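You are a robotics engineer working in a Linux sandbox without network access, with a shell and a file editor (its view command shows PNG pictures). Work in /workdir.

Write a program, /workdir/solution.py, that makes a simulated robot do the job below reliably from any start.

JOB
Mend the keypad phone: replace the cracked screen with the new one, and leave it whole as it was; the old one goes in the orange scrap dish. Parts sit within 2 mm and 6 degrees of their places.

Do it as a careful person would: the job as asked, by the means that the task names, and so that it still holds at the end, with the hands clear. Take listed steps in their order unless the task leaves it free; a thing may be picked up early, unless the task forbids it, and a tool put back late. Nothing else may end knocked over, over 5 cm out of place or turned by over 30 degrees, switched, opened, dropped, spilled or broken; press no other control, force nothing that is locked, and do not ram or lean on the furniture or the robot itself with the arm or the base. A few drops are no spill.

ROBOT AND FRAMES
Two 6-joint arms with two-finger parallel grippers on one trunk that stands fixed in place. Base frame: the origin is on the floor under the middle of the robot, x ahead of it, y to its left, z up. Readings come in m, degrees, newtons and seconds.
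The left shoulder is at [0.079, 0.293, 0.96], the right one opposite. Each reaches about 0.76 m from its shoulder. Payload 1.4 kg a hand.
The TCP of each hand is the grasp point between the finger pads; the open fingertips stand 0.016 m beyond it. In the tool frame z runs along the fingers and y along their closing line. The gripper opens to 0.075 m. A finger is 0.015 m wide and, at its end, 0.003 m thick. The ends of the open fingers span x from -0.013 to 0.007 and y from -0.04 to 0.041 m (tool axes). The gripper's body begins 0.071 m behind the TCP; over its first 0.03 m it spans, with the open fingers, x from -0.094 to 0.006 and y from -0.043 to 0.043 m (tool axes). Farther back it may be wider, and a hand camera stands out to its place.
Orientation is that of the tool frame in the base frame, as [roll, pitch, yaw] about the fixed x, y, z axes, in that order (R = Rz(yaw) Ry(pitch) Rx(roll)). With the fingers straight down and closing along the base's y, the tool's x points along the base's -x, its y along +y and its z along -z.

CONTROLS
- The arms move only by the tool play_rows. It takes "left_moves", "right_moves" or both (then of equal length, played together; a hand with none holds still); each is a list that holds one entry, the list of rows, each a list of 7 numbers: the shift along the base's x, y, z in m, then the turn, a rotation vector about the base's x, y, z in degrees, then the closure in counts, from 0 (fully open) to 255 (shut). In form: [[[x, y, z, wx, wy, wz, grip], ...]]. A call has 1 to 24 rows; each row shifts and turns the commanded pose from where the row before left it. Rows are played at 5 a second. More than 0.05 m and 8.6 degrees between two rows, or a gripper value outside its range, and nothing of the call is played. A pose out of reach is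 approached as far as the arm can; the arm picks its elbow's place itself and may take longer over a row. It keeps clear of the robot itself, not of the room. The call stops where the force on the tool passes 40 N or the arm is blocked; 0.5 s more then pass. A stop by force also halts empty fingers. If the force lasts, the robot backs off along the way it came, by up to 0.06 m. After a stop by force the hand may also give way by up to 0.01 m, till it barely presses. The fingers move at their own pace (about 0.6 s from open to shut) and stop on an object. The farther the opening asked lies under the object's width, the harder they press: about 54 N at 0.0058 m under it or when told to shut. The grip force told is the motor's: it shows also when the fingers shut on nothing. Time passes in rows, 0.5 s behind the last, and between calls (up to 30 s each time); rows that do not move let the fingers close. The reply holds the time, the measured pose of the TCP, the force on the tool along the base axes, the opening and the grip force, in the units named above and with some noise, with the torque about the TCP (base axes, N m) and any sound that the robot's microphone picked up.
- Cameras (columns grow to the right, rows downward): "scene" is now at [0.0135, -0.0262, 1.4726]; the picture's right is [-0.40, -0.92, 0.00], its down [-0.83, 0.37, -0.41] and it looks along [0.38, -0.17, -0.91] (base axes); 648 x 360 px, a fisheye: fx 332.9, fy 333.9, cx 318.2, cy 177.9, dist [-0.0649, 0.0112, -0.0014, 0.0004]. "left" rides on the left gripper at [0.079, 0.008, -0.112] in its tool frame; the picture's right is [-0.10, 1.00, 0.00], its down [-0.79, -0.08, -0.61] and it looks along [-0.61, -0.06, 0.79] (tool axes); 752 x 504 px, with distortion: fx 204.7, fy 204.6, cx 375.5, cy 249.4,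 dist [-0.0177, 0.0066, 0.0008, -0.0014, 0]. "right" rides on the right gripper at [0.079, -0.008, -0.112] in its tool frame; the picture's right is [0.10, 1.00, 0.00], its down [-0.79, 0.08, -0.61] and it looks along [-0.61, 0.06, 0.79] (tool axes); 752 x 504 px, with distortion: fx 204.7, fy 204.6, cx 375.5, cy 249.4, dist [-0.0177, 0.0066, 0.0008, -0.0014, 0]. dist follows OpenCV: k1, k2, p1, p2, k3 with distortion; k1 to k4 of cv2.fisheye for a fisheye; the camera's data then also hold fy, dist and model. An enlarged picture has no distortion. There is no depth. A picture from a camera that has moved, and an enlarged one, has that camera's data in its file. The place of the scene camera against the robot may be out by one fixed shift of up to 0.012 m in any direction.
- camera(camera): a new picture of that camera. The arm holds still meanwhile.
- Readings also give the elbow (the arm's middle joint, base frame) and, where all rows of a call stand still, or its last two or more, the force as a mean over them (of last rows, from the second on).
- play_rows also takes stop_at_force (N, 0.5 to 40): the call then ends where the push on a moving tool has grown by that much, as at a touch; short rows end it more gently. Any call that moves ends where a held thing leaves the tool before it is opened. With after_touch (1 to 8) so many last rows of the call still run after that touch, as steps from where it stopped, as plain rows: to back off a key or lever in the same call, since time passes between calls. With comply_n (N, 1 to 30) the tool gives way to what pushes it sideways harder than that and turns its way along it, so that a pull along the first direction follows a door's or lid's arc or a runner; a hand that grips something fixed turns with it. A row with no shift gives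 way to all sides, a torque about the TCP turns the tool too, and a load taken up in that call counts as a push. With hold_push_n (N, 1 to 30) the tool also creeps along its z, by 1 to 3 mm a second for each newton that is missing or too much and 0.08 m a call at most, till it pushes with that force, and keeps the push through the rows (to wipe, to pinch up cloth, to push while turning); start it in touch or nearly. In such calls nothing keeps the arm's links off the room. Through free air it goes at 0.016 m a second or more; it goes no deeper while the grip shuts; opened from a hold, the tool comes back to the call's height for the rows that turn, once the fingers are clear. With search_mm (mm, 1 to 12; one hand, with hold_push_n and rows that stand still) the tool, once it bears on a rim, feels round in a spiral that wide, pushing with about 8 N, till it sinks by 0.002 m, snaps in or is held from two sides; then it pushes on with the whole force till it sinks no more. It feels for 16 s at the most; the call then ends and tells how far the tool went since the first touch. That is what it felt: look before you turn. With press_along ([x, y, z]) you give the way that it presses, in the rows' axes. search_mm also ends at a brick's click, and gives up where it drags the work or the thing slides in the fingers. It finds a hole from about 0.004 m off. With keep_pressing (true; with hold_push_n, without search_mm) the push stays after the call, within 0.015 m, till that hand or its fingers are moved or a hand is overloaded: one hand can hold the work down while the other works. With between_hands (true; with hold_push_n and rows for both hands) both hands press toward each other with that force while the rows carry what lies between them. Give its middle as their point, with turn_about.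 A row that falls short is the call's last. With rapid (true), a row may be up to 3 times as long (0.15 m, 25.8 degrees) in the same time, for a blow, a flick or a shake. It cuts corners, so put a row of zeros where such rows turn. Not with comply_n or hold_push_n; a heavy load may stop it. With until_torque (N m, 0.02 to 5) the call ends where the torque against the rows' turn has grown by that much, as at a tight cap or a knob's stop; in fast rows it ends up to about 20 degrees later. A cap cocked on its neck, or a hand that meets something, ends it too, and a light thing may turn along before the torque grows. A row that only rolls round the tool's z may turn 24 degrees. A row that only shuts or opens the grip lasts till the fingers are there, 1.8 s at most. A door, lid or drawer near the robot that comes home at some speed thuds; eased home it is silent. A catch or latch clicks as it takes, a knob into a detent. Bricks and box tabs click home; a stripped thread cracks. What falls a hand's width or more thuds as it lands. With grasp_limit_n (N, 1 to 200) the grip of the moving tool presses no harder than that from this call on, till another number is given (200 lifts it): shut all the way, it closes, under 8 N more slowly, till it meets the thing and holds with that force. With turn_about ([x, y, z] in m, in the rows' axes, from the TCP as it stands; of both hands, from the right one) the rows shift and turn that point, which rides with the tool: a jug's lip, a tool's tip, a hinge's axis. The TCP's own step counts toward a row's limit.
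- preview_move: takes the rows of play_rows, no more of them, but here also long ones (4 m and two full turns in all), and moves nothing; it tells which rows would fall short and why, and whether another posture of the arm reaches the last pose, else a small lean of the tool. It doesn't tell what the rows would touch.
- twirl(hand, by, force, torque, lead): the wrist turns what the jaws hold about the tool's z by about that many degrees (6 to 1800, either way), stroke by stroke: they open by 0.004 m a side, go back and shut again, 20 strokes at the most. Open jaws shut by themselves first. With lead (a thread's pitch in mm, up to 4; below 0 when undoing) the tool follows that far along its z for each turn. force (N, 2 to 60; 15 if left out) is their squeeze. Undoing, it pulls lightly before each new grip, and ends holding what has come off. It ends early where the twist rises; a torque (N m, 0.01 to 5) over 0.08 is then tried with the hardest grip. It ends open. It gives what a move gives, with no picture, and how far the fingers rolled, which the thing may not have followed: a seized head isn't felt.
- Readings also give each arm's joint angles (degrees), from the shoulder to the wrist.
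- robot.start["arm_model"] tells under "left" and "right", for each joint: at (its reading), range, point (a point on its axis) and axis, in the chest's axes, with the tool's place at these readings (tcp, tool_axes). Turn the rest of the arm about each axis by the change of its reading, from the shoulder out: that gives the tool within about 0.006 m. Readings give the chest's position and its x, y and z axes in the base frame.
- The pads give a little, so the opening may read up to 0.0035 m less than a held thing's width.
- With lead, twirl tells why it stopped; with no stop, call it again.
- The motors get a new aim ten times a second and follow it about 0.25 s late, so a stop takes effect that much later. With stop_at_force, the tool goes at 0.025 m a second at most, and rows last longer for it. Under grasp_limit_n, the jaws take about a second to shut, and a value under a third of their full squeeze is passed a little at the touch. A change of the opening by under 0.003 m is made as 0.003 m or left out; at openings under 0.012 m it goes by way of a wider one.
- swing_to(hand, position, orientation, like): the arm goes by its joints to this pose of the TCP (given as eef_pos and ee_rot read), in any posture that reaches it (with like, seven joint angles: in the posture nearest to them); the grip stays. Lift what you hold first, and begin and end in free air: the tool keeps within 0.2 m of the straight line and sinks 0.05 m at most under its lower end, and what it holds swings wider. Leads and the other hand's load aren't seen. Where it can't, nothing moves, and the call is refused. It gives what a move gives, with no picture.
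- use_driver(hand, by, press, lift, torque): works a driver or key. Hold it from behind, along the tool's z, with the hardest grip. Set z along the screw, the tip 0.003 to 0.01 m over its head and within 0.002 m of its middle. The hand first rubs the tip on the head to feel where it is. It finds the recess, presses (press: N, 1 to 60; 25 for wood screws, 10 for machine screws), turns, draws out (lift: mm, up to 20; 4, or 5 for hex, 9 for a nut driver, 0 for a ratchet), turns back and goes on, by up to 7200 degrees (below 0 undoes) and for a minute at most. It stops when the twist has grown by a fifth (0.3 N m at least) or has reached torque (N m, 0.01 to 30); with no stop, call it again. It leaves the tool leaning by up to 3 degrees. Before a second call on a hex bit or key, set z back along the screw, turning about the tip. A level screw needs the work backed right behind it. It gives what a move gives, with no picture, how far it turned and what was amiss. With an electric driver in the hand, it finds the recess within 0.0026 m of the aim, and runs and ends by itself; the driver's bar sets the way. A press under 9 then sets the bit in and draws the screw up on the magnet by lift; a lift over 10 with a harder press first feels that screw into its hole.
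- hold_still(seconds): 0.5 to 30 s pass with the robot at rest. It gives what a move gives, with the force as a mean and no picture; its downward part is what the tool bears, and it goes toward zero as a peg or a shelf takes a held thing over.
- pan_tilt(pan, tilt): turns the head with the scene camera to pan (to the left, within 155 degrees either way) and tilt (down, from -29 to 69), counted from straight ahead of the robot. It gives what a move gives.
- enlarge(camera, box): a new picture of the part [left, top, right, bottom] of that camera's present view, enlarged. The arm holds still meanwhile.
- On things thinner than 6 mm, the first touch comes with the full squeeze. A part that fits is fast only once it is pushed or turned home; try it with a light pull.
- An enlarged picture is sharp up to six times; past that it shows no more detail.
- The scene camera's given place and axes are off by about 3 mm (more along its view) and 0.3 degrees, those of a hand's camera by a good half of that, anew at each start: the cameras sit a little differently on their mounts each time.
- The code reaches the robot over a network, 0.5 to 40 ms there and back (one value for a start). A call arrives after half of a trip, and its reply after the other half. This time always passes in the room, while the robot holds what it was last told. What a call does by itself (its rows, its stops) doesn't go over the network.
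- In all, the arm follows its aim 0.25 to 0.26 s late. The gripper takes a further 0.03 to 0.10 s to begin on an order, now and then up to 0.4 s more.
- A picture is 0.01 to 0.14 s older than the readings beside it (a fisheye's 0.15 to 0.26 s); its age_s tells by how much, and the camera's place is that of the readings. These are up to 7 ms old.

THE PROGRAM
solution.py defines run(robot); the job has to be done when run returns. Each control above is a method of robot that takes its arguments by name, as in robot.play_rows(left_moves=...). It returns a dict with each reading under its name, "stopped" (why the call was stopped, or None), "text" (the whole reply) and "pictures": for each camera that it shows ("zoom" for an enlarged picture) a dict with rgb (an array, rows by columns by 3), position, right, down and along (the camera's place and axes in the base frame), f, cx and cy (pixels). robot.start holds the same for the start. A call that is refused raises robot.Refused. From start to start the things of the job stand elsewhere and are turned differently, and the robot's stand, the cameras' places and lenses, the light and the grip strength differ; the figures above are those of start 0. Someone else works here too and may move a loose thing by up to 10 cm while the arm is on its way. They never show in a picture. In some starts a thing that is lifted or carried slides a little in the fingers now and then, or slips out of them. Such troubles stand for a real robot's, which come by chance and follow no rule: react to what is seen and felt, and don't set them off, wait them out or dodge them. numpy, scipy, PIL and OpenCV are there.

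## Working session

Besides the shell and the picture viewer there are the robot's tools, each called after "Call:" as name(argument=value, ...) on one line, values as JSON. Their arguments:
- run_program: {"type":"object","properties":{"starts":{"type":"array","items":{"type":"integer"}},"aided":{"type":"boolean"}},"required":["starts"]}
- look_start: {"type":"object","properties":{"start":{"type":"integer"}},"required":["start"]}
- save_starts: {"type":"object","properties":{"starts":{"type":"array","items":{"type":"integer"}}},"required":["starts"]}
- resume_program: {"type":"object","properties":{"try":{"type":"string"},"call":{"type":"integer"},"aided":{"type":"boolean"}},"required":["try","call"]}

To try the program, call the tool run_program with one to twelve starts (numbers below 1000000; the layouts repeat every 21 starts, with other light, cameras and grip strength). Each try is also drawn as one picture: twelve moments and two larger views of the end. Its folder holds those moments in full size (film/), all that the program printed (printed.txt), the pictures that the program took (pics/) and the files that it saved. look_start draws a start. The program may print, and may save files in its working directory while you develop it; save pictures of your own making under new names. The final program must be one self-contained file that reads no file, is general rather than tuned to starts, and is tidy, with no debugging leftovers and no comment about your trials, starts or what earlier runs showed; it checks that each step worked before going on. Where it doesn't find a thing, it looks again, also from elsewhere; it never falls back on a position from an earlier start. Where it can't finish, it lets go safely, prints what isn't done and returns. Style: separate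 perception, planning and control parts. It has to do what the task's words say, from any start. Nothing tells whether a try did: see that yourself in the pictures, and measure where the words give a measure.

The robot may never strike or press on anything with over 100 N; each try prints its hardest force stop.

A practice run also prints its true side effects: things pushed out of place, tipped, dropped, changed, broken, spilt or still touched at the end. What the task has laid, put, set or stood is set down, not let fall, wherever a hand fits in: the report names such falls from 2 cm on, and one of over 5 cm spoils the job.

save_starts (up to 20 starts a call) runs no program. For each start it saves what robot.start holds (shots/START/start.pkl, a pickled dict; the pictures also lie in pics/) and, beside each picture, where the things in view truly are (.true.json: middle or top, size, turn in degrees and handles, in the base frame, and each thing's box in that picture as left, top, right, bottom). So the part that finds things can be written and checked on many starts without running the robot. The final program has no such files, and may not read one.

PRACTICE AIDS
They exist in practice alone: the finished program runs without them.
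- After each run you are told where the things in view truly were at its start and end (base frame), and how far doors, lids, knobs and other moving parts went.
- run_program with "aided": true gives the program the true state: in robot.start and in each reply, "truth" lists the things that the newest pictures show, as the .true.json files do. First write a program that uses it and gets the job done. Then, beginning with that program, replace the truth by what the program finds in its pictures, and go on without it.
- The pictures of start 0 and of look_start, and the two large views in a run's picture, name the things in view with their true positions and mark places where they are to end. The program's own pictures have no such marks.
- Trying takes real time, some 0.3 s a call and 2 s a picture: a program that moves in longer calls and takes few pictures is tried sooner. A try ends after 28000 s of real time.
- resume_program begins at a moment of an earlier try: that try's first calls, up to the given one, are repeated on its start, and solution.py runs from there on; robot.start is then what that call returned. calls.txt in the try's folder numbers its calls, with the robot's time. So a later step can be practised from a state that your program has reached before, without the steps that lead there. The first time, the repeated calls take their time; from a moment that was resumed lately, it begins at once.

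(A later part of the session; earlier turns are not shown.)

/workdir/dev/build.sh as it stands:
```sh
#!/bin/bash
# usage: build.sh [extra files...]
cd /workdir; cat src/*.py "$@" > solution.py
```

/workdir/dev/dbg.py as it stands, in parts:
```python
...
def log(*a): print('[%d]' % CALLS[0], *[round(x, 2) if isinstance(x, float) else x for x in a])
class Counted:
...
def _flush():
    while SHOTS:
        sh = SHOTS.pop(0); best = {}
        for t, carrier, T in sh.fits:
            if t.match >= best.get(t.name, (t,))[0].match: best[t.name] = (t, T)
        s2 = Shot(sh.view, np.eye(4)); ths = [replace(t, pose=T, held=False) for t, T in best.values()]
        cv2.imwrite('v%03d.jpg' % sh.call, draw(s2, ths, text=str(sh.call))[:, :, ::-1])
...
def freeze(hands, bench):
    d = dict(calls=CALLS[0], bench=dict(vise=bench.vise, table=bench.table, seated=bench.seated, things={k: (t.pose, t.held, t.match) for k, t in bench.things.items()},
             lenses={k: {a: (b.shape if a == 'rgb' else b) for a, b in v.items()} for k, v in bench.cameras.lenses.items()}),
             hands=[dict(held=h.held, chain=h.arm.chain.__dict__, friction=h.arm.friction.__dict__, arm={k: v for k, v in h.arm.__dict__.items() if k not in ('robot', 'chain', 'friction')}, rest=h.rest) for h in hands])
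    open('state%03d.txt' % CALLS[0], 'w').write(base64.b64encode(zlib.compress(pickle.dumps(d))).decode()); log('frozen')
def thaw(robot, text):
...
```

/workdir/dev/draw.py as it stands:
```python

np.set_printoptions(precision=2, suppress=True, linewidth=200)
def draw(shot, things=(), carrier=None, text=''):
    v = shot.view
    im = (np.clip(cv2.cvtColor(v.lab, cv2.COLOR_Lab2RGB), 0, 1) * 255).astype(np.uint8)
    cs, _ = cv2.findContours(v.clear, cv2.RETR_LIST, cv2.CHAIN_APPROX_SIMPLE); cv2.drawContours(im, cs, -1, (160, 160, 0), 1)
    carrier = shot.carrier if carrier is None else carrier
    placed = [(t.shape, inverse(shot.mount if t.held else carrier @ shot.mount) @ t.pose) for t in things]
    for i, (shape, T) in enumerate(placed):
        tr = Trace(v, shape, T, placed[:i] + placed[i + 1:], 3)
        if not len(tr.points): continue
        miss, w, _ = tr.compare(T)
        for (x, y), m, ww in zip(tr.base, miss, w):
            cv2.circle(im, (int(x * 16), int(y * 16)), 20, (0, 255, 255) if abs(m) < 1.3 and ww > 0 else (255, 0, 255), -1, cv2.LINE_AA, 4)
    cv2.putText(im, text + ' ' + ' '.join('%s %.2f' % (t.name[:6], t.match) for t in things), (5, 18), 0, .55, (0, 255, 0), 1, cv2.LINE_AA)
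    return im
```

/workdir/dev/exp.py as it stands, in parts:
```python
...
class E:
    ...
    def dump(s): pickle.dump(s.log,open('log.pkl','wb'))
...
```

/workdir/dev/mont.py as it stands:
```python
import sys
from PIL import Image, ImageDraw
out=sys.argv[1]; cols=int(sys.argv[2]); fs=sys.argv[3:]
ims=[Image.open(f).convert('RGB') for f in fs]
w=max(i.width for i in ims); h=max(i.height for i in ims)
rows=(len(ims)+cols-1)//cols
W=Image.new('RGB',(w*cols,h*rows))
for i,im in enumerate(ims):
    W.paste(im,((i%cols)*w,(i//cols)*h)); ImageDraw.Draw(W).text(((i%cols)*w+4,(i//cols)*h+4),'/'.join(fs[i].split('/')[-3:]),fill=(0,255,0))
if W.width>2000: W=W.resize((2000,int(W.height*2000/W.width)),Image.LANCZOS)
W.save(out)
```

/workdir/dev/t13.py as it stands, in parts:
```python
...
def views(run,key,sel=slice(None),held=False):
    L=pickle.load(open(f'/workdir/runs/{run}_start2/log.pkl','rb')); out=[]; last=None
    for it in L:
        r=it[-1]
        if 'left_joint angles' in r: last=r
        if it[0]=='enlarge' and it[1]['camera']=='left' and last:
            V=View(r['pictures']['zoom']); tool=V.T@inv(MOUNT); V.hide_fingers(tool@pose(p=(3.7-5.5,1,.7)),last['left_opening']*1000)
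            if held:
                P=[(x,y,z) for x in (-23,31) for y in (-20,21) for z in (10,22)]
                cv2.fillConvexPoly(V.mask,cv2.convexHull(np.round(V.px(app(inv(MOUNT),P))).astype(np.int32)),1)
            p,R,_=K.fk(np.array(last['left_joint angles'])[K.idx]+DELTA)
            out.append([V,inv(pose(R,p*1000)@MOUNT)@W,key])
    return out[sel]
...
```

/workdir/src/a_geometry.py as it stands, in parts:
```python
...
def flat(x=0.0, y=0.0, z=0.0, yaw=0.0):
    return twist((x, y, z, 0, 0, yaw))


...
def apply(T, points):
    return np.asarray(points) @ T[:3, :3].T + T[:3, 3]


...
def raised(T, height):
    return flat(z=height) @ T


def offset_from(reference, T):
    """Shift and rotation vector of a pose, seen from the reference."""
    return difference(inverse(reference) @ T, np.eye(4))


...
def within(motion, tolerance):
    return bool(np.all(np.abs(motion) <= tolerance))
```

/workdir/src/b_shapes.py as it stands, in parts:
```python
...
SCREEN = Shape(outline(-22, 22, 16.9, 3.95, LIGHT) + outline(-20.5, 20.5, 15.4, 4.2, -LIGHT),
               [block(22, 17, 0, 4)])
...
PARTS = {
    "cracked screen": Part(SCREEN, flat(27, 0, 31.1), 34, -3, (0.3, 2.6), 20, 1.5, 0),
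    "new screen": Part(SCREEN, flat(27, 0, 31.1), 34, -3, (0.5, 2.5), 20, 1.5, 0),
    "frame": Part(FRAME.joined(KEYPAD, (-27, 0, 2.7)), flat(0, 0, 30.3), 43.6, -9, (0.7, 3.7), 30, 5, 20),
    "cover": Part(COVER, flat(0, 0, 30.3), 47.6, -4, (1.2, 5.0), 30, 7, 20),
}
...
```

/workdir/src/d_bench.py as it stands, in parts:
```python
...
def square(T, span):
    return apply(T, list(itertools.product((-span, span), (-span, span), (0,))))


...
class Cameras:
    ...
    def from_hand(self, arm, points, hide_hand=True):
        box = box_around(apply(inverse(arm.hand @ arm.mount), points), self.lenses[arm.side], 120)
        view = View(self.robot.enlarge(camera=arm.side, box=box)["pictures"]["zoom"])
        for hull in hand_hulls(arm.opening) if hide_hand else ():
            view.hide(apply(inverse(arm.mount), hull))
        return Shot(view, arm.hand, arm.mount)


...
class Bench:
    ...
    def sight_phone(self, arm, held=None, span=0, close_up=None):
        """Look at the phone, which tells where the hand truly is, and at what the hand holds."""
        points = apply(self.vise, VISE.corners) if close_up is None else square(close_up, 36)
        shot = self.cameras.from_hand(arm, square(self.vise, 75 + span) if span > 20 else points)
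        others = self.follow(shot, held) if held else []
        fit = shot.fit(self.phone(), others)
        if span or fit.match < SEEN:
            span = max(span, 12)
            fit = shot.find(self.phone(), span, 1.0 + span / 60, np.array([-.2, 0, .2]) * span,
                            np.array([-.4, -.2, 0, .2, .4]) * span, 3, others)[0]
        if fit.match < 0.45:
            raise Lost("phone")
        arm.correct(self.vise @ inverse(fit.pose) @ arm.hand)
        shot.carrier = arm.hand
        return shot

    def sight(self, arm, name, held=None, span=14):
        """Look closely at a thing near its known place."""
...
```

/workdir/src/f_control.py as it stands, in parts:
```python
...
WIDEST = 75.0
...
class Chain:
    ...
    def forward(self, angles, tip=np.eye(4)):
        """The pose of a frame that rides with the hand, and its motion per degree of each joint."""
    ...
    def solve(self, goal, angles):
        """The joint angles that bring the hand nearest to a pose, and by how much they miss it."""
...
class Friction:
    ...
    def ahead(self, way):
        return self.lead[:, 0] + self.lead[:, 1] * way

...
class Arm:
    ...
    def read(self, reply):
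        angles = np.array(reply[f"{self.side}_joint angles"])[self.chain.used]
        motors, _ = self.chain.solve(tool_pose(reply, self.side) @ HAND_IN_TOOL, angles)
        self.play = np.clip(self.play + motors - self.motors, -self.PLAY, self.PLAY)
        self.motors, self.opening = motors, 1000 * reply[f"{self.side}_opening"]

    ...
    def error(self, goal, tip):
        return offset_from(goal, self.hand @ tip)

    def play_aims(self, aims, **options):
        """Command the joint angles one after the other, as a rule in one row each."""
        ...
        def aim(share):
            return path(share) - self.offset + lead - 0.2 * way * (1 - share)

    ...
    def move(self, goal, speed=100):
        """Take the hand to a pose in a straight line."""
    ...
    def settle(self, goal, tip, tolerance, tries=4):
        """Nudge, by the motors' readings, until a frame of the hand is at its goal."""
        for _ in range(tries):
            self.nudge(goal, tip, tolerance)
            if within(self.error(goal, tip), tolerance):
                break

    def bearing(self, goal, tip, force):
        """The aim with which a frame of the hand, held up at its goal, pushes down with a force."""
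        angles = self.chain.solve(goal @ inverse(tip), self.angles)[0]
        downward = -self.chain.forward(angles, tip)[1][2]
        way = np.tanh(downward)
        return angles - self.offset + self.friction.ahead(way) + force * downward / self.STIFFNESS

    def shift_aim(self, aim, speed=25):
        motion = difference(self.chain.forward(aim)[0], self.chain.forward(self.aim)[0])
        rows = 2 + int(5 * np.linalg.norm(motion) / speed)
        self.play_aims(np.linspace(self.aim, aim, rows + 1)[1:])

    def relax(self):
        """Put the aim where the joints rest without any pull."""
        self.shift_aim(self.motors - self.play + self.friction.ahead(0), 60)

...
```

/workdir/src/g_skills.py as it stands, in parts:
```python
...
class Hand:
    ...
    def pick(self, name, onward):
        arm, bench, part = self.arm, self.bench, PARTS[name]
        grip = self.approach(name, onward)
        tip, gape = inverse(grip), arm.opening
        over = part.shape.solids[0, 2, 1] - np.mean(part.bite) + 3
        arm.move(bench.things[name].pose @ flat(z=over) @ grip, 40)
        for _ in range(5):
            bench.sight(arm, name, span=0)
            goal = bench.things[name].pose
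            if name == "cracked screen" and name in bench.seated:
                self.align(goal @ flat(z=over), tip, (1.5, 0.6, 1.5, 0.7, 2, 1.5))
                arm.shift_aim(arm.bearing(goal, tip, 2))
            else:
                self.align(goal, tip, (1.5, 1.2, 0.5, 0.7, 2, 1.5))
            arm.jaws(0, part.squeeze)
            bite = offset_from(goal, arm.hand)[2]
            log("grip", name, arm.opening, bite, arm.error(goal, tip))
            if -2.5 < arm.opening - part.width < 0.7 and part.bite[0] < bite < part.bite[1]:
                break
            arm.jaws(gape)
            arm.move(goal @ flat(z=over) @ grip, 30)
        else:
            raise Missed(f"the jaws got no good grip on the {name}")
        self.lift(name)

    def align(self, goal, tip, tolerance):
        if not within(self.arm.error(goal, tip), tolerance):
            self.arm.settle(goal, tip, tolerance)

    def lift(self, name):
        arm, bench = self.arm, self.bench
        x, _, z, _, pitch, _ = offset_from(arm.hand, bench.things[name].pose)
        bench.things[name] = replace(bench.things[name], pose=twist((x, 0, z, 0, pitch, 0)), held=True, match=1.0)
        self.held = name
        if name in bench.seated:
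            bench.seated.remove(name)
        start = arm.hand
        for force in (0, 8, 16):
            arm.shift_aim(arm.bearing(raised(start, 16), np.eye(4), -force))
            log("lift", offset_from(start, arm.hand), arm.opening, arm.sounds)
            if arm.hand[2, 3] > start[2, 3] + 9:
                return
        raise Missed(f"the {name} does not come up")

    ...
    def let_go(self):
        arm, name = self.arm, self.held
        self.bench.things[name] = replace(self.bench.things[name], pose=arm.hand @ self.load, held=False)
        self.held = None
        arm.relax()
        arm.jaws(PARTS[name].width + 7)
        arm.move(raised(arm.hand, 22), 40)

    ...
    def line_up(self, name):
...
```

Call:
run_program(starts=[0])

```text
start 0: the program ran to its end; ended at 193 s after 130 calls; force stops 0; side effects: keypad screen is still touched; picture: runs/019_start0/film.png
truly, at the start (base frame, m): new screen middle [0.539, 0.177, 0.766], turned -92.0 degrees; keypad middle [0.488, 0.1, 0.786], turned -90.0 degrees; front cover middle [0.515, 0.1, 0.784], turned -90.0 degrees; cracked screen middle [0.542, 0.1, 0.783], turned -90.0 degrees; orange scrap dish top [0.515, -0.026, 0.754], turned -92.0 degrees; scrap dish middle [0.515, -0.026, 0.76], turned -92.0 degrees; screen rest middle [0.483, 0.213, 0.757], turned -92.0 degrees
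truly, at the end (base frame, m): new screen middle [0.543, 0.1, 0.788], turned -90.0 degrees; keypad middle [0.485, 0.244, 0.769], turned -92.0 degrees; screen frame middle [0.511, 0.243, 0.766], turned -92.0 degrees; front cover middle [0.422, -0.031, 0.754], turned -180.0 degrees; cracked screen middle [0.518, -0.027, 0.756], turned -107.0 degrees; orange scrap dish top [0.515, -0.026, 0.754], turned -92.0 degrees; kitchen scale tare button middle [0.634, 0.165, 0.769], slid to -0.0 (shut 0.0, open 0.002); screen rest middle [0.483, 0.213, 0.757], turned -92.0 degrees; scrap dish middle [0.515, -0.026, 0.76], turned -92.0 degrees; kitchen scale middle [0.72, 0.22, 0.759], turned -90.0 degrees; glue tube middle [0.853, -0.098, 0.763], turned -123.0 degrees; scrap parts tub middle [0.91, 0.125, 0.77], turned -90.0 degrees; precision screwdriver middle [0.741, -0.217, 0.758], turned -57.0 degrees; silicone work mat middle [0.778, -0.202, 0.751], turned -90.0 degrees; good parts tub middle [0.91, 0.25, 0.77], turned -90.0 degrees; tweezers middle [0.735, -0.281, 0.757], turned 22.0 degrees
truly, parts that move: kitchen scale tare button slides from 0 (shut) to 2 (open) mm: -0 at the start, -0 to -0 on the way, -0 at the end
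[6] survey {'cracked screen': array([27. ,  0. , 31.1,  0. ,  0. ,  0. ]), 'frame': array([ 0. ,  0. , 30.3,  0. ,  0. ,  0. ]), 'cover': array([ 0. ,  0. , 30.3,  0. ,  0. ,  0. ]), 'mat': array([-30.1 , 113.42,  -0.48,  -0.19,  -0.05,  -2.03]), 'dish': array([   0.67, -124.54,   -0.26,    0.  ,    0.22,   -2.35]), 'new screen': array([32.05, 79.18,  4.09,  0.03, -0.01, -1.39])}
[16] mount [-1.13 -0.11 -2.   -0.01  0.02 -0.  ]
[16] place [ -96. -120.    0.    0.    0.  -90.]
[27] grip cover 47.3 1.14 [-2.24  1.32 -1.94  0.2  -0.28  0.24]
[35] grip cover 47.3 1.04 [-0.25  0.11 -2.07 -0.03  0.16  0.19]
[43] grip cover 47.0 2.34 [ 0.23  0.02 -0.77 -0.11  0.07 -0.37]
[44] lift [-0.11 -0.05  0.88 -0.09 -0.1   0.03] 47.0 []
[45] lift [16.67 -4.77 35.11 -1.37 -3.09  0.26] 47.0 ['pop']
[46] frozen
[51] touch [-1.86 -2.41 -0.36 -0.5   0.27  0.06]
[67] grip frame 42.9 1.14 [ 0.13 -0.2  -1.17 -0.14  0.73 -0.07]
[68] lift [-0.22  0.47  8.64  0.19  0.6  -0.04] 42.9 ['pop', 'pop']
[69] lift [18.24 -6.58 38.04 -1.66 -2.91  0.16] 42.9 ['pop', 'pop']
[70] frozen
[75] touch [-3.7   0.56 -1.5   0.04  0.59  0.09]
[87] grip cracked screen 33.1 2.3 [-1.46  0.75  0.84 -0.05  0.32 -0.02]
[88] lift [-1.05  1.78  7.65  0.52  1.29 -0.23] 33.1 ['pop', 'pop']
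[89] lift [30.85 -6.28 33.39 -1.37 -3.67  0.67] 33.1 ['pop', 'pop']
[98] touch [-2.21  1.25 -0.8   0.18  0.43  0.  ]
[111] grip new screen 33.1 -0.5 [-0.8   0.8  -2.05  0.39  0.87  0.06]
[116] grip new screen 33.1 1.75 [0.28 0.07 0.25 0.04 0.1  0.04]
[117] lift [ 0.57  0.79  9.26  0.26  0.89 -0.18] 33.1 ['pop', 'pop']
[122] line up [-0.52  1.08 -2.03 -0.25 -0.36  0.13] [ 2.3   0.07 -1.92 -0.12 16.3  -0.06]
[125] line up [-0.41  0.39 -0.61 -0.3  -0.06 -0.19] [ 2.34  0.06 -1.97 -0.09 16.34 -0.08]
[130] line up [ 0.4  -0.04  1.03 -0.42 -0.29 -0.17] [ 2.37  0.05 -1.99 -0.12 16.33 -0.1 ]
[130] frozen
[130] cpu 12.67 [[ 0.08  0.01 -0.   -0.41 -0.02  0.13]
 [ 0.26  0.31  0.05  0.1   0.3   0.2 ]]
```

```bash
cd /workdir/runs/019_start0; ls | tr '\n' ' '; python3 ../../dev/mont.py /tmp/m.png 4 v0{07,12,23,46,54,70,73,84}.jpg v{094,101,108,130}.jpg 2>&1 | tail -1
```

```text
calls.txt film film.png pics printed.txt solution.py state046.txt state070.txt state130.txt v005.jpg v006.jpg v008.jpg v012.jpg v014.jpg v016.jpg v020.jpg v022.jpg v030.jpg v038.jpg v046.jpg v055.jpg v060.jpg v062.jpg v070.jpg v073.jpg v079.jpg v083.jpg v085.jpg v090.jpg v092.jpg v102.jpg v107.jpg v109.jpg v114.jpg v120.jpg v122.jpg v125.jpg v130.jpg FileNotFoundError: [Errno 2] No such file or directory: 'v007.jpg'
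```

```bash
cd /workdir/runs/019_start0; python3 ../../dev/mont.py /tmp/m.png 4 v{012,022,046,055,062,070,073,085,092,102,109,130}.jpg
```

```text
(no output)
```

View /tmp/m.png

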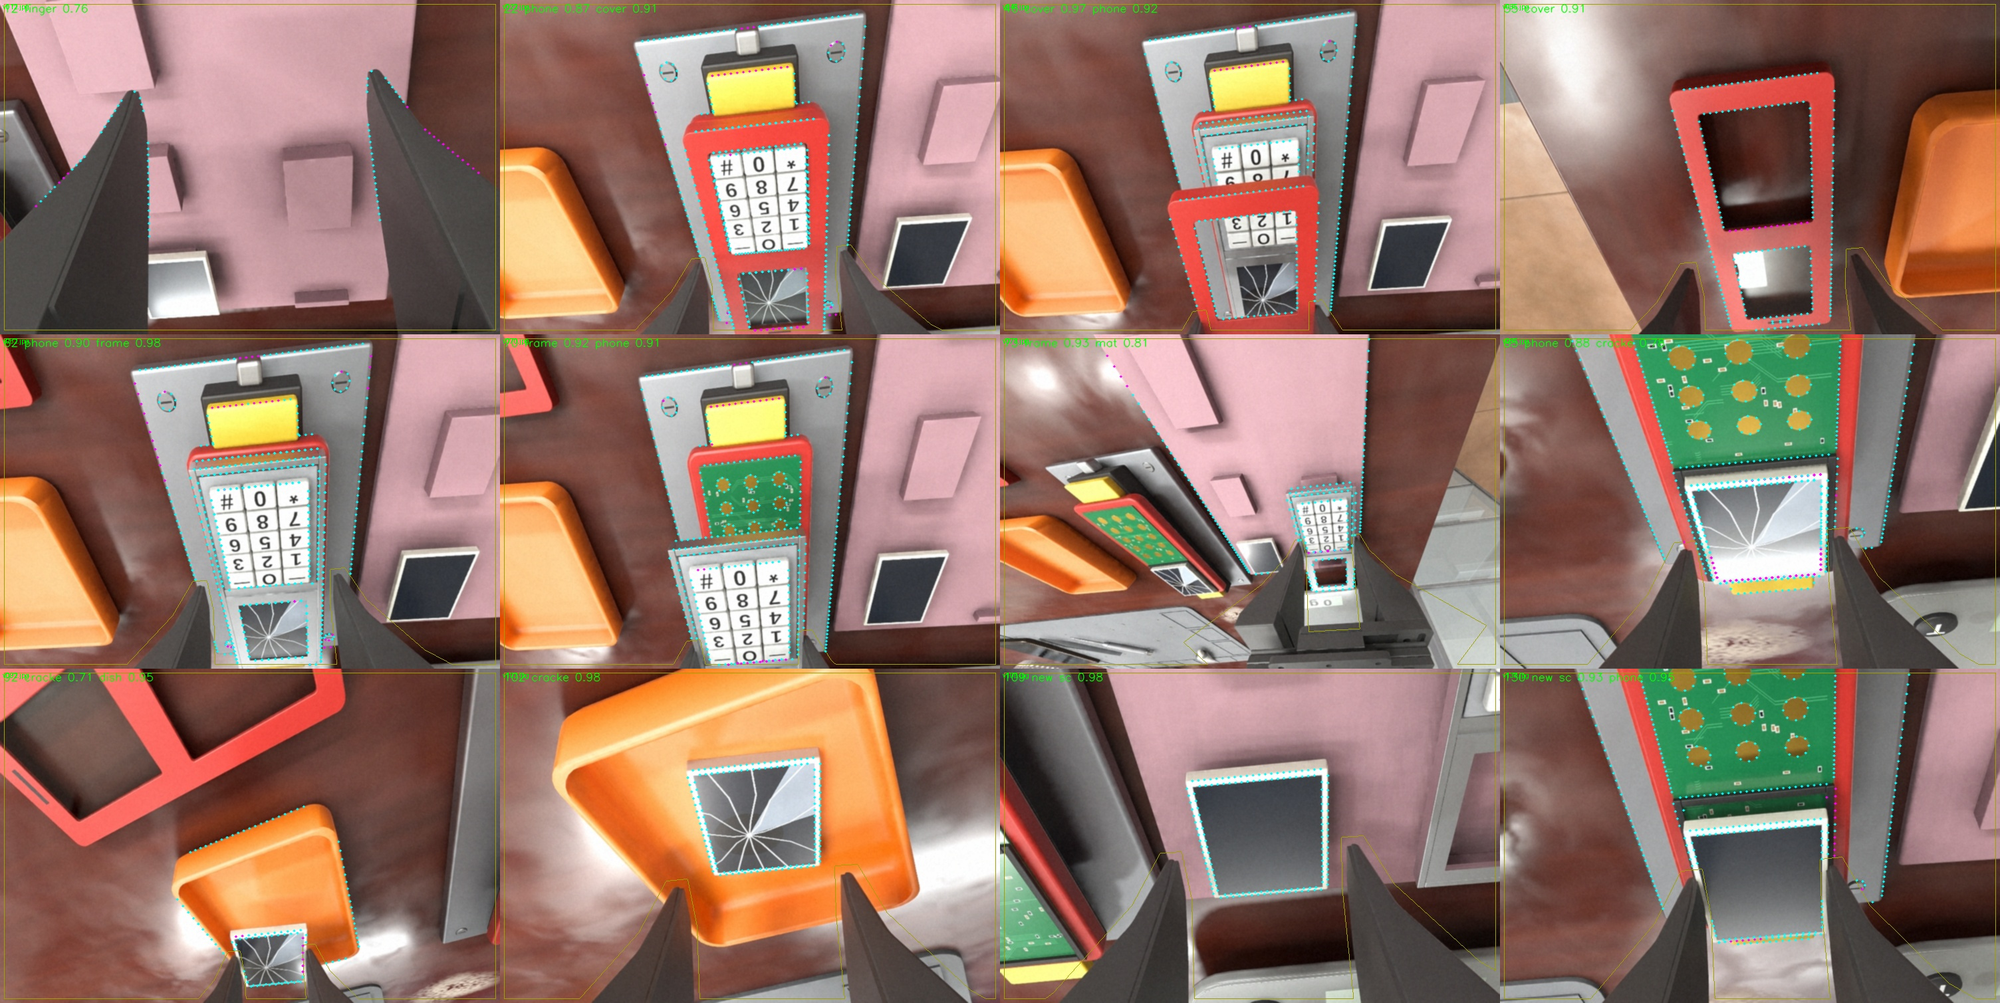

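```bash
cd /workdir; python3 - <<'E'
s=open('src/f_control.py').read()
a=s.index('    def relax(self)')
s=s[:a]+'''    def slack_aim(self):
        """The aim at which the joints rest where they are, without any pull."""
        return self.motors - self.play + self.friction.ahead(0)

    def relax(self):
        self.shift_aim(self.slack_aim(), 60)

    def jaws(self, opening, force=200):
        self.grip = 255 * float(np.clip(1 - opening / WIDEST, 0, 1))
        self.play_aims([self.aim], grasp_limit_n=force)


'''
s=s.replace('''        way = np.tanh(downward)
''','''        way = np.tanh(downward) * np.sign(force)
''')
open('src/f_control.py','w').write(s)
s=open('src/g_skills.py').read()
s=s.replace('''                self.align(goal, tip, (1.5, 1.2, 0.5, 0.7, 2, 1.5))
''','''                self.align(goal, tip, (1.5, 1.2, 0.5, 0.7, 2, 1.5))
                arm.relax()
''')
s=s.replace('''        for force in (0, 8, 16):
            arm.shift_aim(arm.bearing(raised(start, 16), np.eye(4), -force))
''','''        for force in (0.1, 2, 4, 7, 11, 16):
            arm.shift_aim(arm.bearing(raised(start, 14), np.eye(4), -force))
''')
open('src/g_skills.py','w').write(s)
s=open('src/d_bench.py').read()
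s=s.replace('''        shot = self.cameras.from_hand(arm, square(self.vise, 75 + span) if span > 20 else points)
''','''        if held:
            points = np.r_[points, apply(arm.hand @ self.things[held].pose, self.things[held].shape.corners)]
        shot = self.cameras.from_hand(arm, square(self.vise, 75 + span) if span > 20 else points)
''')
open('src/d_bench.py','w').write(s)
E
cat > dev/res.sh <<'E'
#!/bin/bash
# usage: res.sh run state script
cd /workdir; echo "STATE='$(cat runs/$1/state$2.txt)'" > /tmp/state.py; dev/build.sh dev/draw.py dev/dbg.py /tmp/state.py $3
E
chmod +x dev/res.sh
cat > dev/e3.py <<'E'
def run(robot):
    robot = Counted(robot); (L, R), bench = thaw(robot, STATE); arm = L.arm
    try:
        name = 'new screen'; seat = bench.vise @ PARTS[name].seat
        for f in (0.5, 2, 4):
            arm.shift_aim(arm.bearing(seat, L.load, f), 10)
            e = arm.error(seat, L.load); bench.sight_phone(arm, name, close_up=seat); log('down', f, e, arm.error(seat, L.load), arm.sounds, robot.last.get('left_force'))
        L.let_go(); bench.sight_phone(arm, span=8); bench.sight(arm, name, span=0); log('seated', offset_from(seat, bench.things[name].pose))
        bench.seated.append(name)
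        L.pick('frame', [bench.vise @ PARTS['frame'].seat]); seat = L.line_up('frame'); freeze([L, R], bench); name = 'frame'
        for f in (0.5, 2, 4, 8, 12, 18):
            arm.shift_aim(arm.bearing(seat, L.load, f), 10)
            e = arm.error(seat, L.load); fo = robot.last.get('left_force'); bench.sight_phone(arm, name); log('down', f, e, arm.error(seat, L.load), arm.sounds, fo)
    finally:
        _flush(); log('cpu', time.process_time(), L.arm.friction.lead.T)
E
dev/res.sh 019_start0 130 dev/e3.py; tail -3 runs/019_start0/calls.txt | cut -c1-200
```

```text
128 191.2 s play_rows
129 193.0 s play_rows
130 193.0 s enlarge
```

Call:
resume_program(try="019_start0", call=130)

```text
start 0: the program ran to its end; ended at 254 s after 50 calls; force stops 0; side effects: keypad frame is still touched; picture: runs/020_start0/film.png
truly, at the start (base frame, m): new screen middle [0.539, 0.177, 0.766], turned -92.0 degrees; keypad middle [0.488, 0.1, 0.786], turned -90.0 degrees; front cover middle [0.515, 0.1, 0.784], turned -90.0 degrees; cracked screen middle [0.542, 0.1, 0.783], turned -90.0 degrees; orange scrap dish top [0.515, -0.026, 0.754], turned -92.0 degrees; scrap dish middle [0.515, -0.026, 0.76], turned -92.0 degrees; screen rest middle [0.483, 0.213, 0.757], turned -92.0 degrees
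truly, at the end (base frame, m): new screen middle [0.542, 0.1, 0.783], turned -90.0 degrees; keypad middle [0.488, 0.1, 0.786], turned -90.0 degrees; screen frame middle [0.515, 0.1, 0.783], turned -90.0 degrees; front cover middle [0.422, -0.031, 0.754], turned -180.0 degrees; cracked screen middle [0.518, -0.027, 0.756], turned -107.0 degrees; orange scrap dish top [0.515, -0.026, 0.754], turned -92.0 degrees; screen rest middle [0.483, 0.213, 0.757], turned -92.0 degrees; scrap dish middle [0.515, -0.026, 0.76], turned -92.0 degrees; kitchen scale tare button middle [0.634, 0.165, 0.769], slid to -0.0 (shut 0.0, open 0.002); kitchen scale middle [0.72, 0.22, 0.759], turned -90.0 degrees; glue tube middle [0.853, -0.098, 0.763], turned -123.0 degrees; precision screwdriver middle [0.741, -0.217, 0.758], turned -57.0 degrees; scrap parts tub middle [0.91, 0.125, 0.77], turned -90.0 degrees; silicone work mat middle [0.778, -0.202, 0.751], turned -90.0 degrees; good parts tub middle [0.91, 0.25, 0.77], turned -90.0 degrees; tweezers middle [0.735, -0.281, 0.757], turned 22.0 degrees
truly, parts that move: kitchen scale tare button slides from 0 (shut) to 2 (open) mm: -0 at the start, -0 to -0 on the way, -0 at the end
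[132] down 0.5 [ 0.91 -0.26  1.58 -0.37 -0.17 -0.17] [ 0.95 -0.29  1.46 -0.42 -0.41 -0.11] ['pop', 'pop'] None
[134] down 2 [ 0.96 -0.44  1.09 -0.43 -0.29  0.2 ] [ 0.98 -0.44  1.28 -0.46 -0.86  0.16] ['pop', 'pop'] None
[136] down 4 [ 1.02 -0.54  0.25 -0.29 -0.41  0.03] [ 1.05 -0.27  0.8  -0.5  -2.05  0.09] ['pop', 'pop'] None
[141] seated [ 1.06 -0.13  0.91 -0.31 -2.11  0.15]
[151] grip frame 42.9 1.45 [-1.17  0.09 -0.71  0.04 -0.31 -0.06]
[152] lift [-1.68  0.28 10.49  0.05  0.51 -0.01] 42.9 ['pop', 'pop']
[157] line up [ 1.71  1.45  1.61 -0.15  0.54  0.13] [ 7.19 -0.01 -2.79  0.45  9.48  0.06]
[160] line up [-0.46  0.06 -0.46 -0.21 -0.15 -0.11] [ 7.14 -0.06 -2.73  0.26  9.54 -0.01]
[165] line up [-0.09  0.76 -3.18  0.16 -0.37 -0.11] [ 7.19 -0.01 -2.82  0.51  9.49  0.03]
[167] line up [-0.59 -0.23  0.1  -0.38 -0.2   0.1 ] [ 7.1  -0.03 -2.68  0.42  9.58  0.03]
[168] frozen
[170] down 0.5 [ 0.24 -0.09  0.23 -0.08  0.14  0.04] [ 0.11  0.1   0.36  0.07 -0.17  0.06] ['pop', 'pop'] [0.8, 0.0, 0.1]
[172] down 2 [-0.09  0.19  0.25  0.07 -0.17  0.06] [ 0.18 -0.01  0.24  0.07 -0.18  0.06] ['pop', 'pop'] [5.8, -3.1, 2.6]
[174] down 4 [ 0.23  0.    0.24  0.06 -0.22  0.02] [ 0.25 -0.04  0.24 -0.06 -0.13  0.01] ['pop', 'pop'] [7.1, -3.0, 4.9]
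[176] down 8 [-0.04  0.09 -0.76  0.09  0.2   0.01] [ 0.39 -0.16 -0.07 -0.04  0.2   0.01] ['pop', 'pop'] [0.9, -0.6, 8.5]
[178] down 12 [-0.14  0.27 -0.51  0.03  0.21  0.02] [ 0.48 -0.27 -0.15 -0.12  0.07  0.01] ['pop', 'pop'] [-3.1, 2.1, 12.2]
[180] down 18 [-0.86  0.33 -2.2  -0.04  0.23  0.  ] [ 0.1  -0.09 -0.99 -0.52 -0.52  0.01] ['pop', 'pop', 'snap'] [-0.9, 0.7, 17.2]
[180] cpu 4.08 [[ 0.11  0.09  0.08 -0.32  0.07  0.08]
 [ 0.26  0.32  0.08  0.11  0.3   0.18]]
```

```bash
cd /workdir; cat > dev/e3.py <<'E'
def trial(L, name, off, force=3):
    arm, bench, part = L.arm, L.bench, PARTS[name]; seat = bench.vise @ part.seat; cu = seat if part.shape is SCREEN else None
    goal = seat @ flat(off[0], off[1], 0, off[2]); over = raised(goal, part.entry + 2.5)
    arm.relax(); arm.move(raised(arm.hand, part.entry + 4), 20); bench.sight_phone(arm, name, close_up=cu)
    arm.settle(over, L.load, (0.4, 0.4, 1.5, 0.8, 0.8, 0.4))
    log('--- trial', off, arm.error(seat, L.load))
    arm.shift_aim(arm.bearing(goal, L.load, force), 10)
    for k in range(5):
        bench.sight_phone(arm, name, close_up=cu); e = arm.error(seat, L.load); log('   ', e, offset_from(np.eye(4), L.load)[[0, 2, 4]], arm.sounds[2:])
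        if within(e, (.55, .55, .6, 9, 9, 1.2)) or k == 4: break
        sh = np.array([-np.sign(e[i]) * (abs(e[i]) > t) * g * (k + 1) for i, t, g in ((0, .3, 1.5), (1, .3, 1.5), (5, .4, .6))])
        arm.shift_aim(arm.bearing(seat @ flat(sh[0], sh[1], 0, sh[2]), L.load, force), 5)
def run(robot):
    robot = Counted(robot); (L, R), bench = thaw(robot, STATE)
    try:
        for off in ((1.2, 0, 0), (-1.2, 0, 0), (0, 1.2, 0), (0, -1.2, 0), (1, 1, 0), (-1, 1, 2), (0, 0, 3), (2, -2, 0)): trial(L, L.held, off)
    finally:
        _flush(); log('cpu', time.process_time(), L.arm.friction.lead.T)
E
dev/res.sh 019_start0 130 dev/e3.py
```

```text
(no output)
```

Call:
resume_program(try="019_start0", call=130)

```text
start 0: the program crashed; ended at 291 s after 85 calls; force stops 0; side effects: keypad screen is still touched; picture: runs/021_start0/film.png
truly, at the start (base frame, m): new screen middle [0.539, 0.177, 0.766], turned -92.0 degrees; keypad middle [0.488, 0.1, 0.786], turned -90.0 degrees; front cover middle [0.515, 0.1, 0.784], turned -90.0 degrees; cracked screen middle [0.542, 0.1, 0.783], turned -90.0 degrees; orange scrap dish top [0.515, -0.026, 0.754], turned -92.0 degrees; scrap dish middle [0.515, -0.026, 0.76], turned -92.0 degrees; screen rest middle [0.483, 0.213, 0.757], turned -92.0 degrees
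truly, at the end (base frame, m): new screen middle [0.542, 0.1, 0.785], turned -89.0 degrees; keypad middle [0.485, 0.244, 0.769], turned -92.0 degrees; screen frame middle [0.511, 0.243, 0.766], turned -92.0 degrees; front cover middle [0.422, -0.031, 0.754], turned -180.0 degrees; cracked screen middle [0.518, -0.027, 0.756], turned -107.0 degrees; orange scrap dish top [0.515, -0.026, 0.754], turned -92.0 degrees; kitchen scale tare button middle [0.634, 0.165, 0.769], slid to -0.0 (shut 0.0, open 0.002); screen rest middle [0.483, 0.213, 0.757], turned -92.0 degrees; scrap dish middle [0.515, -0.026, 0.76], turned -92.0 degrees; kitchen scale middle [0.72, 0.22, 0.759], turned -90.0 degrees; glue tube middle [0.853, -0.098, 0.763], turned -123.0 degrees; scrap parts tub middle [0.91, 0.125, 0.77], turned -90.0 degrees; precision screwdriver middle [0.741, -0.217, 0.758], turned -57.0 degrees; silicone work mat middle [0.778, -0.202, 0.751], turned -90.0 degrees; good parts tub middle [0.91, 0.25, 0.77], turned -90.0 degrees; tweezers middle [0.735, -0.281, 0.757], turned 22.0 degrees
truly, parts that move: kitchen scale tare button slides from 0 (shut) to 2 (open) mm: -0 at the start, -0 to -0 on the way, -0 at the end
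99 -0.16 -1.83  0.13] [ 2.41 -1.7  15.64] []
[163]     [ 1.83 -0.16  1.2   0.   -1.53  0.2 ] [ 2.44 -1.69 15.2 ] []
[165]     [ 1.89 -0.2   1.17  0.01 -1.32  0.26] [ 2.55 -1.78 15.29] []
[167]     [ 1.93 -0.21  1.03  0.05 -1.58  0.25] [ 2.63 -1.79 15.03] []
[169]     [ 1.81 -0.21  1.04 -0.04 -1.94  0.26] [ 2.52 -1.73 14.8 ] []
[175] --- trial (0, -1.2, 0) [-0.35 -1.07  3.25 -0.07 -0.56  0.09]
[177]     [-1.8  -1.32  1.55 -0.17  0.03 -0.25] [ 2.62 -1.74 15.13] []
[179]     [-1.75 -1.31  1.58 -0.17  0.12 -0.24] [ 2.62 -1.72 15.09] []
[181]     [-1.32 -1.22  1.49 -0.39  0.1  -0.38] [ 2.62 -1.73 14.95] []
[183]     [-1.17 -1.11  1.59 -0.4   0.14 -0.41] [ 2.58 -1.68 14.79] []
[185]     [-0.35 -0.1   0.82 -0.74  0.16  0.92] [ 2.52 -1.62 14.46] []
[192] --- trial (1, 1, 0) [ 2.66  0.32  6.63 -0.39 -0.27  0.07]
[194]     [ 0.44  1.4   1.32 -0.18 -0.29  0.14] [ 2.57 -1.56 14.39] []
[196]     [ 0.32  1.35  1.29  0.07 -0.13  0.16] [ 2.58 -1.53 14.56] []
[198]     [ 0.1   1.23  1.26  0.49 -0.21  0.18] [ 2.5  -1.47 14.5 ] []
[200]     [0.07 1.18 1.29 0.52 0.23 0.21] [ 2.54 -1.47 14.72] []
[202]     [-0.16  1.12  1.39  0.63  0.34  0.32] [ 2.4  -1.36 14.86] []
[209] --- trial (-1, 1, 2) [ 1.49 -0.23  6.34 -0.35 -0.07  2.34]
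[211]     [-1.32  0.01  1.08 -0.27  2.05  1.96] [ 1.66 -1.49 16.44] []
[213]     [-1.97 -0.2   0.18 -1.2   4.83 -0.61] [ 0.06 -2.   19.84] []
[215] cpu 5.73 [[ 0.12 -0.57  1.01 -1.27  0.08 -0.05]
 [ 0.26  0.38  0.07  0.07  0.29  0.2 ]]
Traceback (most recent call last):
  File "solution.py", line 1125, in run
    for off in ((1.2, 0, 0), (-1.2, 0, 0), (0, 1.2, 0), (0, -1.2, 0), (1, 1, 0), (-1, 1, 2), (0, 0, 3), (2, -2, 0)): trial(L, L.held, off)
                                                                                                                     ~~~~~^^^^^^^^^^^^^^^^
  File "solution.py", line 1118, in trial
    bench.sight_phone(arm, name, close_up=cu); e = arm.error(seat, L.load); log('   ', e, offset_from(np.eye(4), L.load)[[0, 2, 4]], arm.sounds[2:])
    ~~~~~~~~~~~~~~~~~^^^^^^^^^^^^^^^^^^^^^^^^
  File "solution.py", line 590, in sight_phone
    others = self.follow(shot, held) if held else []
             ~~~~~~~~~~~^^^^^^^^^^^^
  File "solution.py", line 580, in follow
    raise Lost(name)
<run_path>.Lost: new screen
```

```bash
cd /workdir/runs/021_start0; head -22 printed.txt; python3 ../../dev/mont.py /tmp/m.png 3 v{163,177,194,211,213,215}.jpg
```

```text
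[137] --- trial (1.2, 0, 0) [ 2.31 -0.83  4.68 -0.31  0.24  0.02]
[139]     [-0.26 -0.27  0.46 -0.35  0.01 -0.02] [ 2.39 -1.9  15.84] []
[143] --- trial (-1.2, 0, 0) [-1.54 -0.29  2.82 -0.29  0.57 -0.03]
[145]     [-1.85 -0.13  0.73 -0.43  1.88  0.04] [ 2.4  -1.96 17.37] []
[147]     [-1.72 -0.17  0.73 -0.37  1.74  0.06] [ 2.32 -1.9  17.69] []
[149]     [-1.57 -0.21  0.72 -0.4   1.82  0.03] [ 2.38 -1.92 17.86] []
[151]     [-1.62 -0.22  0.76 -0.43  1.7   0.04] [ 2.3  -1.86 17.75] []
[153]     [-1.46 -0.24  0.78 -0.45  1.82 -0.02] [ 2.34 -1.88 17.89] []
[159] --- trial (0, 1.2, 0) [ 0.37  1.19  4.49 -0.15  0.03  0.03]
[161]     [ 1.93 -0.08  0.99 -0.16 -1.83  0.13] [ 2.41 -1.7  15.64] []
[163]     [ 1.83 -0.16  1.2   0.   -1.53  0.2 ] [ 2.44 -1.69 15.2 ] []
[165]     [ 1.89 -0.2   1.17  0.01 -1.32  0.26] [ 2.55 -1.78 15.29] []
[167]     [ 1.93 -0.21  1.03  0.05 -1.58  0.25] [ 2.63 -1.79 15.03] []
[169]     [ 1.81 -0.21  1.04 -0.04 -1.94  0.26] [ 2.52 -1.73 14.8 ] []
[175] --- trial (0, -1.2, 0) [-0.35 -1.07  3.25 -0.07 -0.56  0.09]
[177]     [-1.8  -1.32  1.55 -0.17  0.03 -0.25] [ 2.62 -1.74 15.13] []
[179]     [-1.75 -1.31  1.58 -0.17  0.12 -0.24] [ 2.62 -1.72 15.09] []
[181]     [-1.32 -1.22  1.49 -0.39  0.1  -0.38] [ 2.62 -1.73 14.95] []
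[183]     [-1.17 -1.11  1.59 -0.4   0.14 -0.41] [ 2.58 -1.68 14.79] []
[185]     [-0.35 -0.1   0.82 -0.74  0.16  0.92] [ 2.52 -1.62 14.46] []
[192] --- trial (1, 1, 0) [ 2.66  0.32  6.63 -0.39 -0.27  0.07]
[194]     [ 0.44  1.4   1.32 -0.18 -0.29  0.14] [ 2.57 -1.56 14.39] []
```

View /tmp/m.png

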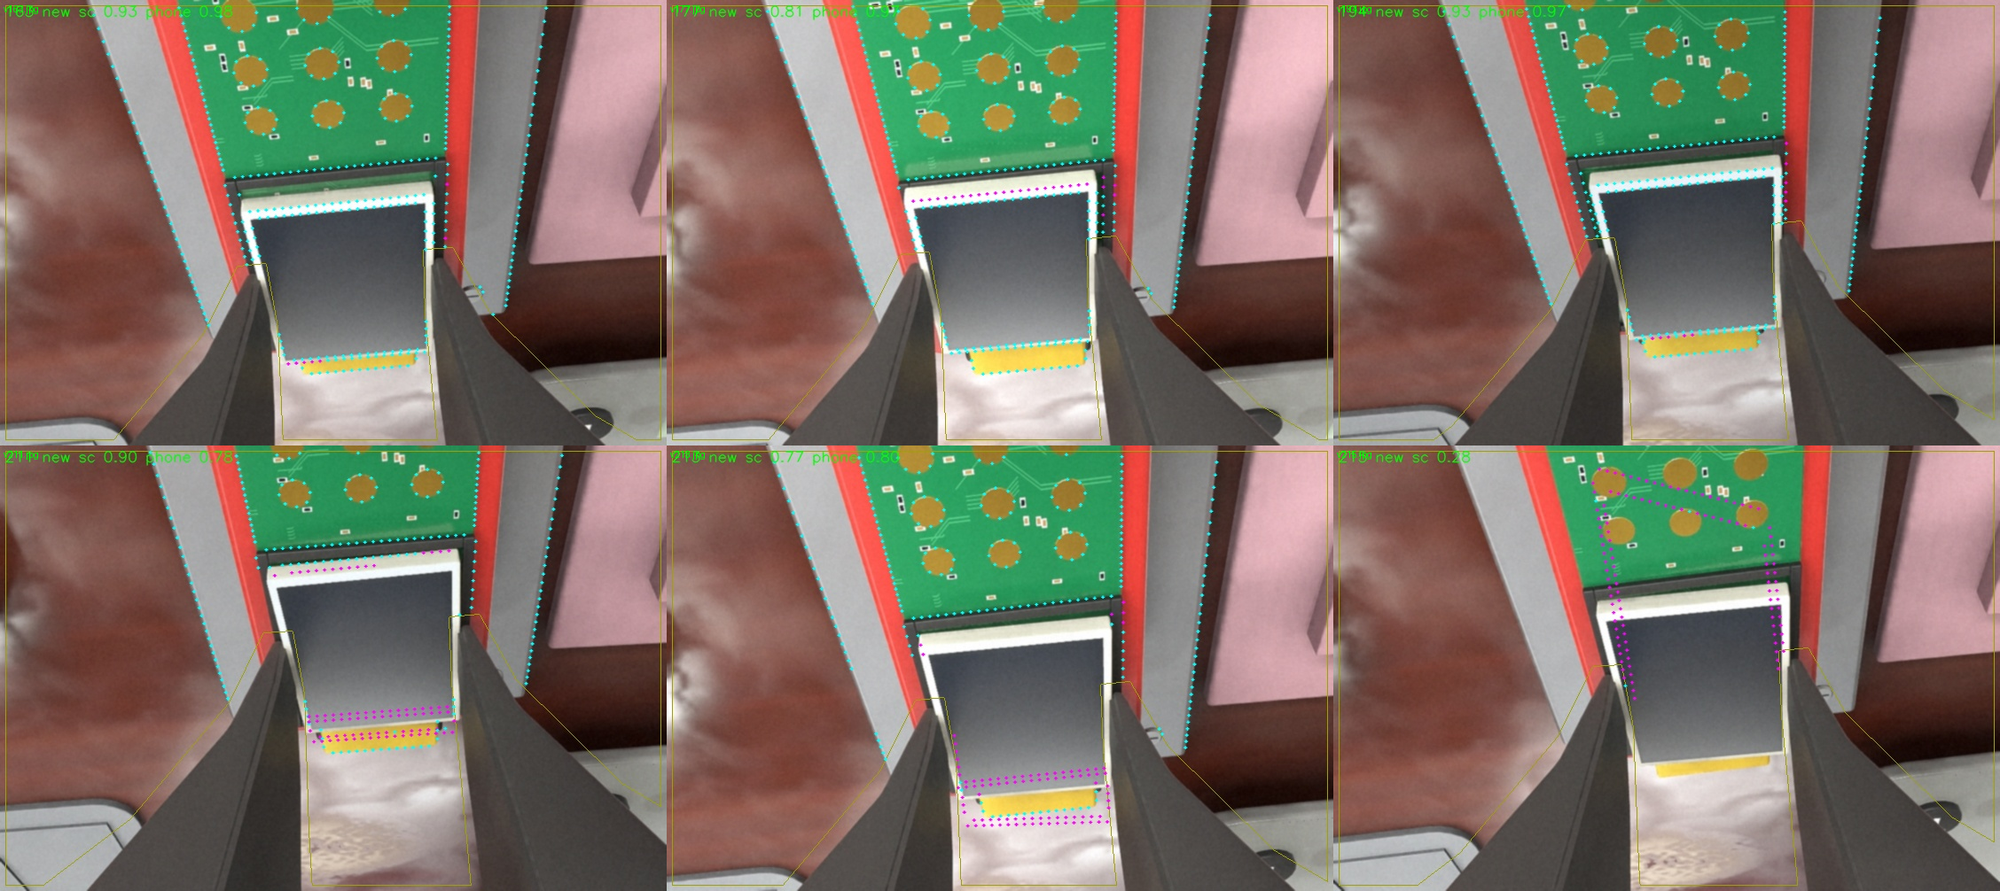

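```bash
cd /workdir; cat > dev/e4.py <<'E'
def run(robot):
    robot = Counted(robot); (L, R), bench = thaw(robot, STATE); arm = L.arm
    arm.move(raised(arm.hand, 45), 40); top = arm.hand; out = []
    for step, rows, calls in ((0.1, 10, 12), (0.25, 4, 12), (0.5, 2, 12), (1.0, 1, 12), (0.25, 1, 16), (0.5, 1, 12), (2., 1, 10)):
        arm.move(raised(top, 12), 40); arm.move(top, 40)
        a0, q0 = arm.aim.copy(), arm.motors.copy(); J = arm.chain.forward(arm.angles)[1]; d = np.linalg.solve(J, (0, 0, -1, 0, 0, 0)); E = []
        for c in range(calls):
            arm.play_aims([arm.aim + d * step * (k + 1) for k in range(rows)])
            E.append(arm.motors - arm.aim)
        E = np.array(E); X = (E - E.mean(0)) @ J.T
        log(step, rows, 'd', d, 'joint sd', E[2:].std(0), 'xyz sd', X[2:].std(0)); print('   x', X[:, 0]); print('   z', X[:, 2]); out.append((step, rows, d, E, J))
    pickle.dump(out, open('o.pkl', 'wb'))
E
dev/res.sh 019_start0 130 dev/e4.py
```

```text
(no output)
```

Call:
resume_program(try="019_start0", call=130)

```text
start 0: the program ran to its end; ended at 319 s after 101 calls; force stops 0; side effects: keypad screen is still touched; picture: runs/022_start0/film.png
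truly, at the start (base frame, m): new screen middle [0.539, 0.177, 0.766], turned -92.0 degrees; keypad middle [0.488, 0.1, 0.786], turned -90.0 degrees; front cover middle [0.515, 0.1, 0.784], turned -90.0 degrees; cracked screen middle [0.542, 0.1, 0.783], turned -90.0 degrees; orange scrap dish top [0.515, -0.026, 0.754], turned -92.0 degrees; scrap dish middle [0.515, -0.026, 0.76], turned -92.0 degrees; screen rest middle [0.483, 0.213, 0.757], turned -92.0 degrees
truly, at the end (base frame, m): new screen middle [0.541, 0.101, 0.812], turned -90.0 degrees; keypad middle [0.485, 0.244, 0.769], turned -92.0 degrees; screen frame middle [0.511, 0.243, 0.766], turned -92.0 degrees; front cover middle [0.422, -0.031, 0.754], turned -180.0 degrees; cracked screen middle [0.518, -0.027, 0.756], turned -107.0 degrees; orange scrap dish top [0.515, -0.026, 0.754], turned -92.0 degrees; kitchen scale tare button middle [0.634, 0.165, 0.769], slid to -0.0 (shut 0.0, open 0.002); screen rest middle [0.483, 0.213, 0.757], turned -92.0 degrees; scrap dish middle [0.515, -0.026, 0.76], turned -92.0 degrees; kitchen scale middle [0.72, 0.22, 0.759], turned -90.0 degrees; glue tube middle [0.853, -0.098, 0.763], turned -123.0 degrees; scrap parts tub middle [0.91, 0.125, 0.77], turned -90.0 degrees; precision screwdriver middle [0.741, -0.217, 0.758], turned -57.0 degrees; silicone work mat middle [0.778, -0.202, 0.751], turned -90.0 degrees; good parts tub middle [0.91, 0.25, 0.77], turned -90.0 degrees; tweezers middle [0.735, -0.281, 0.757], turned 22.0 degrees
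truly, parts that move: kitchen scale tare button slides from 0 (shut) to 2 (open) mm: -0 at the start, -0 to -0 on the way, -0 at the end
[145] 0.1 10 d [-0.    0.01  0.21 -0.22  0.   -0.  ] joint sd [0.06 0.26 0.71 0.49 0.11 0.03] xyz sd [0.59 0.49 1.33 0.1  0.1  0.07]
   x [ 0.02  0.89 -0.23 -0.35  0.55  0.58 -0.37  0.15  0.12 -1.26  0.64 -0.73]
   z [-0.39  1.01 -0.36  0.54  1.56  2.47 -1.74 -1.66 -0.19 -1.01  0.84 -1.07]
[159] 0.25 4 d [-0.    0.01  0.21 -0.22 -0.    0.  ] joint sd [0.05 0.16 0.34 0.26 0.04 0.03] xyz sd [0.4  0.33 1.08 0.07 0.08 0.05]
   x [ 1.04  0.09 -0.13  0.67  0.41 -0.5  -0.49 -0.46  0.09 -0.06 -0.03 -0.62]
   z [-0.28 -0.9  -0.04  0.4  -0.27 -0.67  0.3   0.08  0.82  1.83  1.11 -2.38]
[173] 0.5 2 d [ 0.    0.01  0.2  -0.22  0.   -0.  ] joint sd [0.03 0.25 0.49 0.28 0.03 0.02] xyz sd [0.57 0.44 0.65 0.04 0.09 0.01]
   x [ 0.84  1.13  0.26  0.57  0.52  0.37 -0.65 -0.5  -0.2  -1.13 -0.87 -0.33]
   z [-0.64  0.36 -0.49  0.49 -0.09  0.79 -1.31 -0.02  0.89 -0.45  0.57 -0.09]
[187] 1.0 1 d [-0.    0.02  0.19 -0.21 -0.   -0.  ] joint sd [0.03 0.16 0.38 0.24 0.08 0.02] xyz sd [0.63 0.36 1.34 0.08 0.14 0.04]
   x [-0.26  0.27  0.07  1.13  0.28  0.25  0.27 -0.02 -0.64  0.46 -1.21 -0.61]
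   z [ 0.1   0.53  0.5   1.63  0.14  0.83  1.41 -1.04 -2.41  0.2  -2.28  0.39]
[205] 0.25 1 d [ 0.    0.02  0.19 -0.21  0.    0.  ] joint sd [0.02 0.09 0.29 0.21 0.02 0.01] xyz sd [0.29 0.14 0.64 0.   0.03 0.  ]
   x [-1.42  0.04  0.41 -0.22 -0.26 -0.26 -0.02 -0.02 -0.02 -0.02 -0.05  0.25  0.25  0.25  0.25  0.85]
   z [-2.65 -0.6  -0.19 -0.63 -0.65 -0.4  -0.33 -0.08  0.17  0.42  0.18  0.46  0.71  0.96  1.21  1.41]
[219] 0.5 1 d [ 0.    0.02  0.2  -0.21  0.    0.  ] joint sd [0.03 0.05 0.18 0.11 0.02 0.03] xyz sd [0.53 0.23 0.87 0.05 0.11 0.01]
   x [ 0.48  0.48  0.61  0.63  0.34  0.3   0.16 -0.33 -0.74 -0.64 -0.64 -0.65]
   z [-0.23  0.27  0.83  1.34  1.    0.22  0.51 -1.09 -1.22 -0.91 -0.51 -0.2 ]
[231] 2.0 1 d [-0.    0.02  0.19 -0.21 -0.    0.  ] joint sd [0.05 0.16 0.34 0.2  0.03 0.04] xyz sd [0.61 0.57 0.72 0.07 0.14 0.05]
   x [-1.3  -0.85  0.12 -0.09 -0.71  0.63  0.39 -0.12  0.4   1.54]
   z [-1.2  -1.45 -0.07 -0.27 -0.79  1.53  0.83  0.08  0.21  1.13]
```

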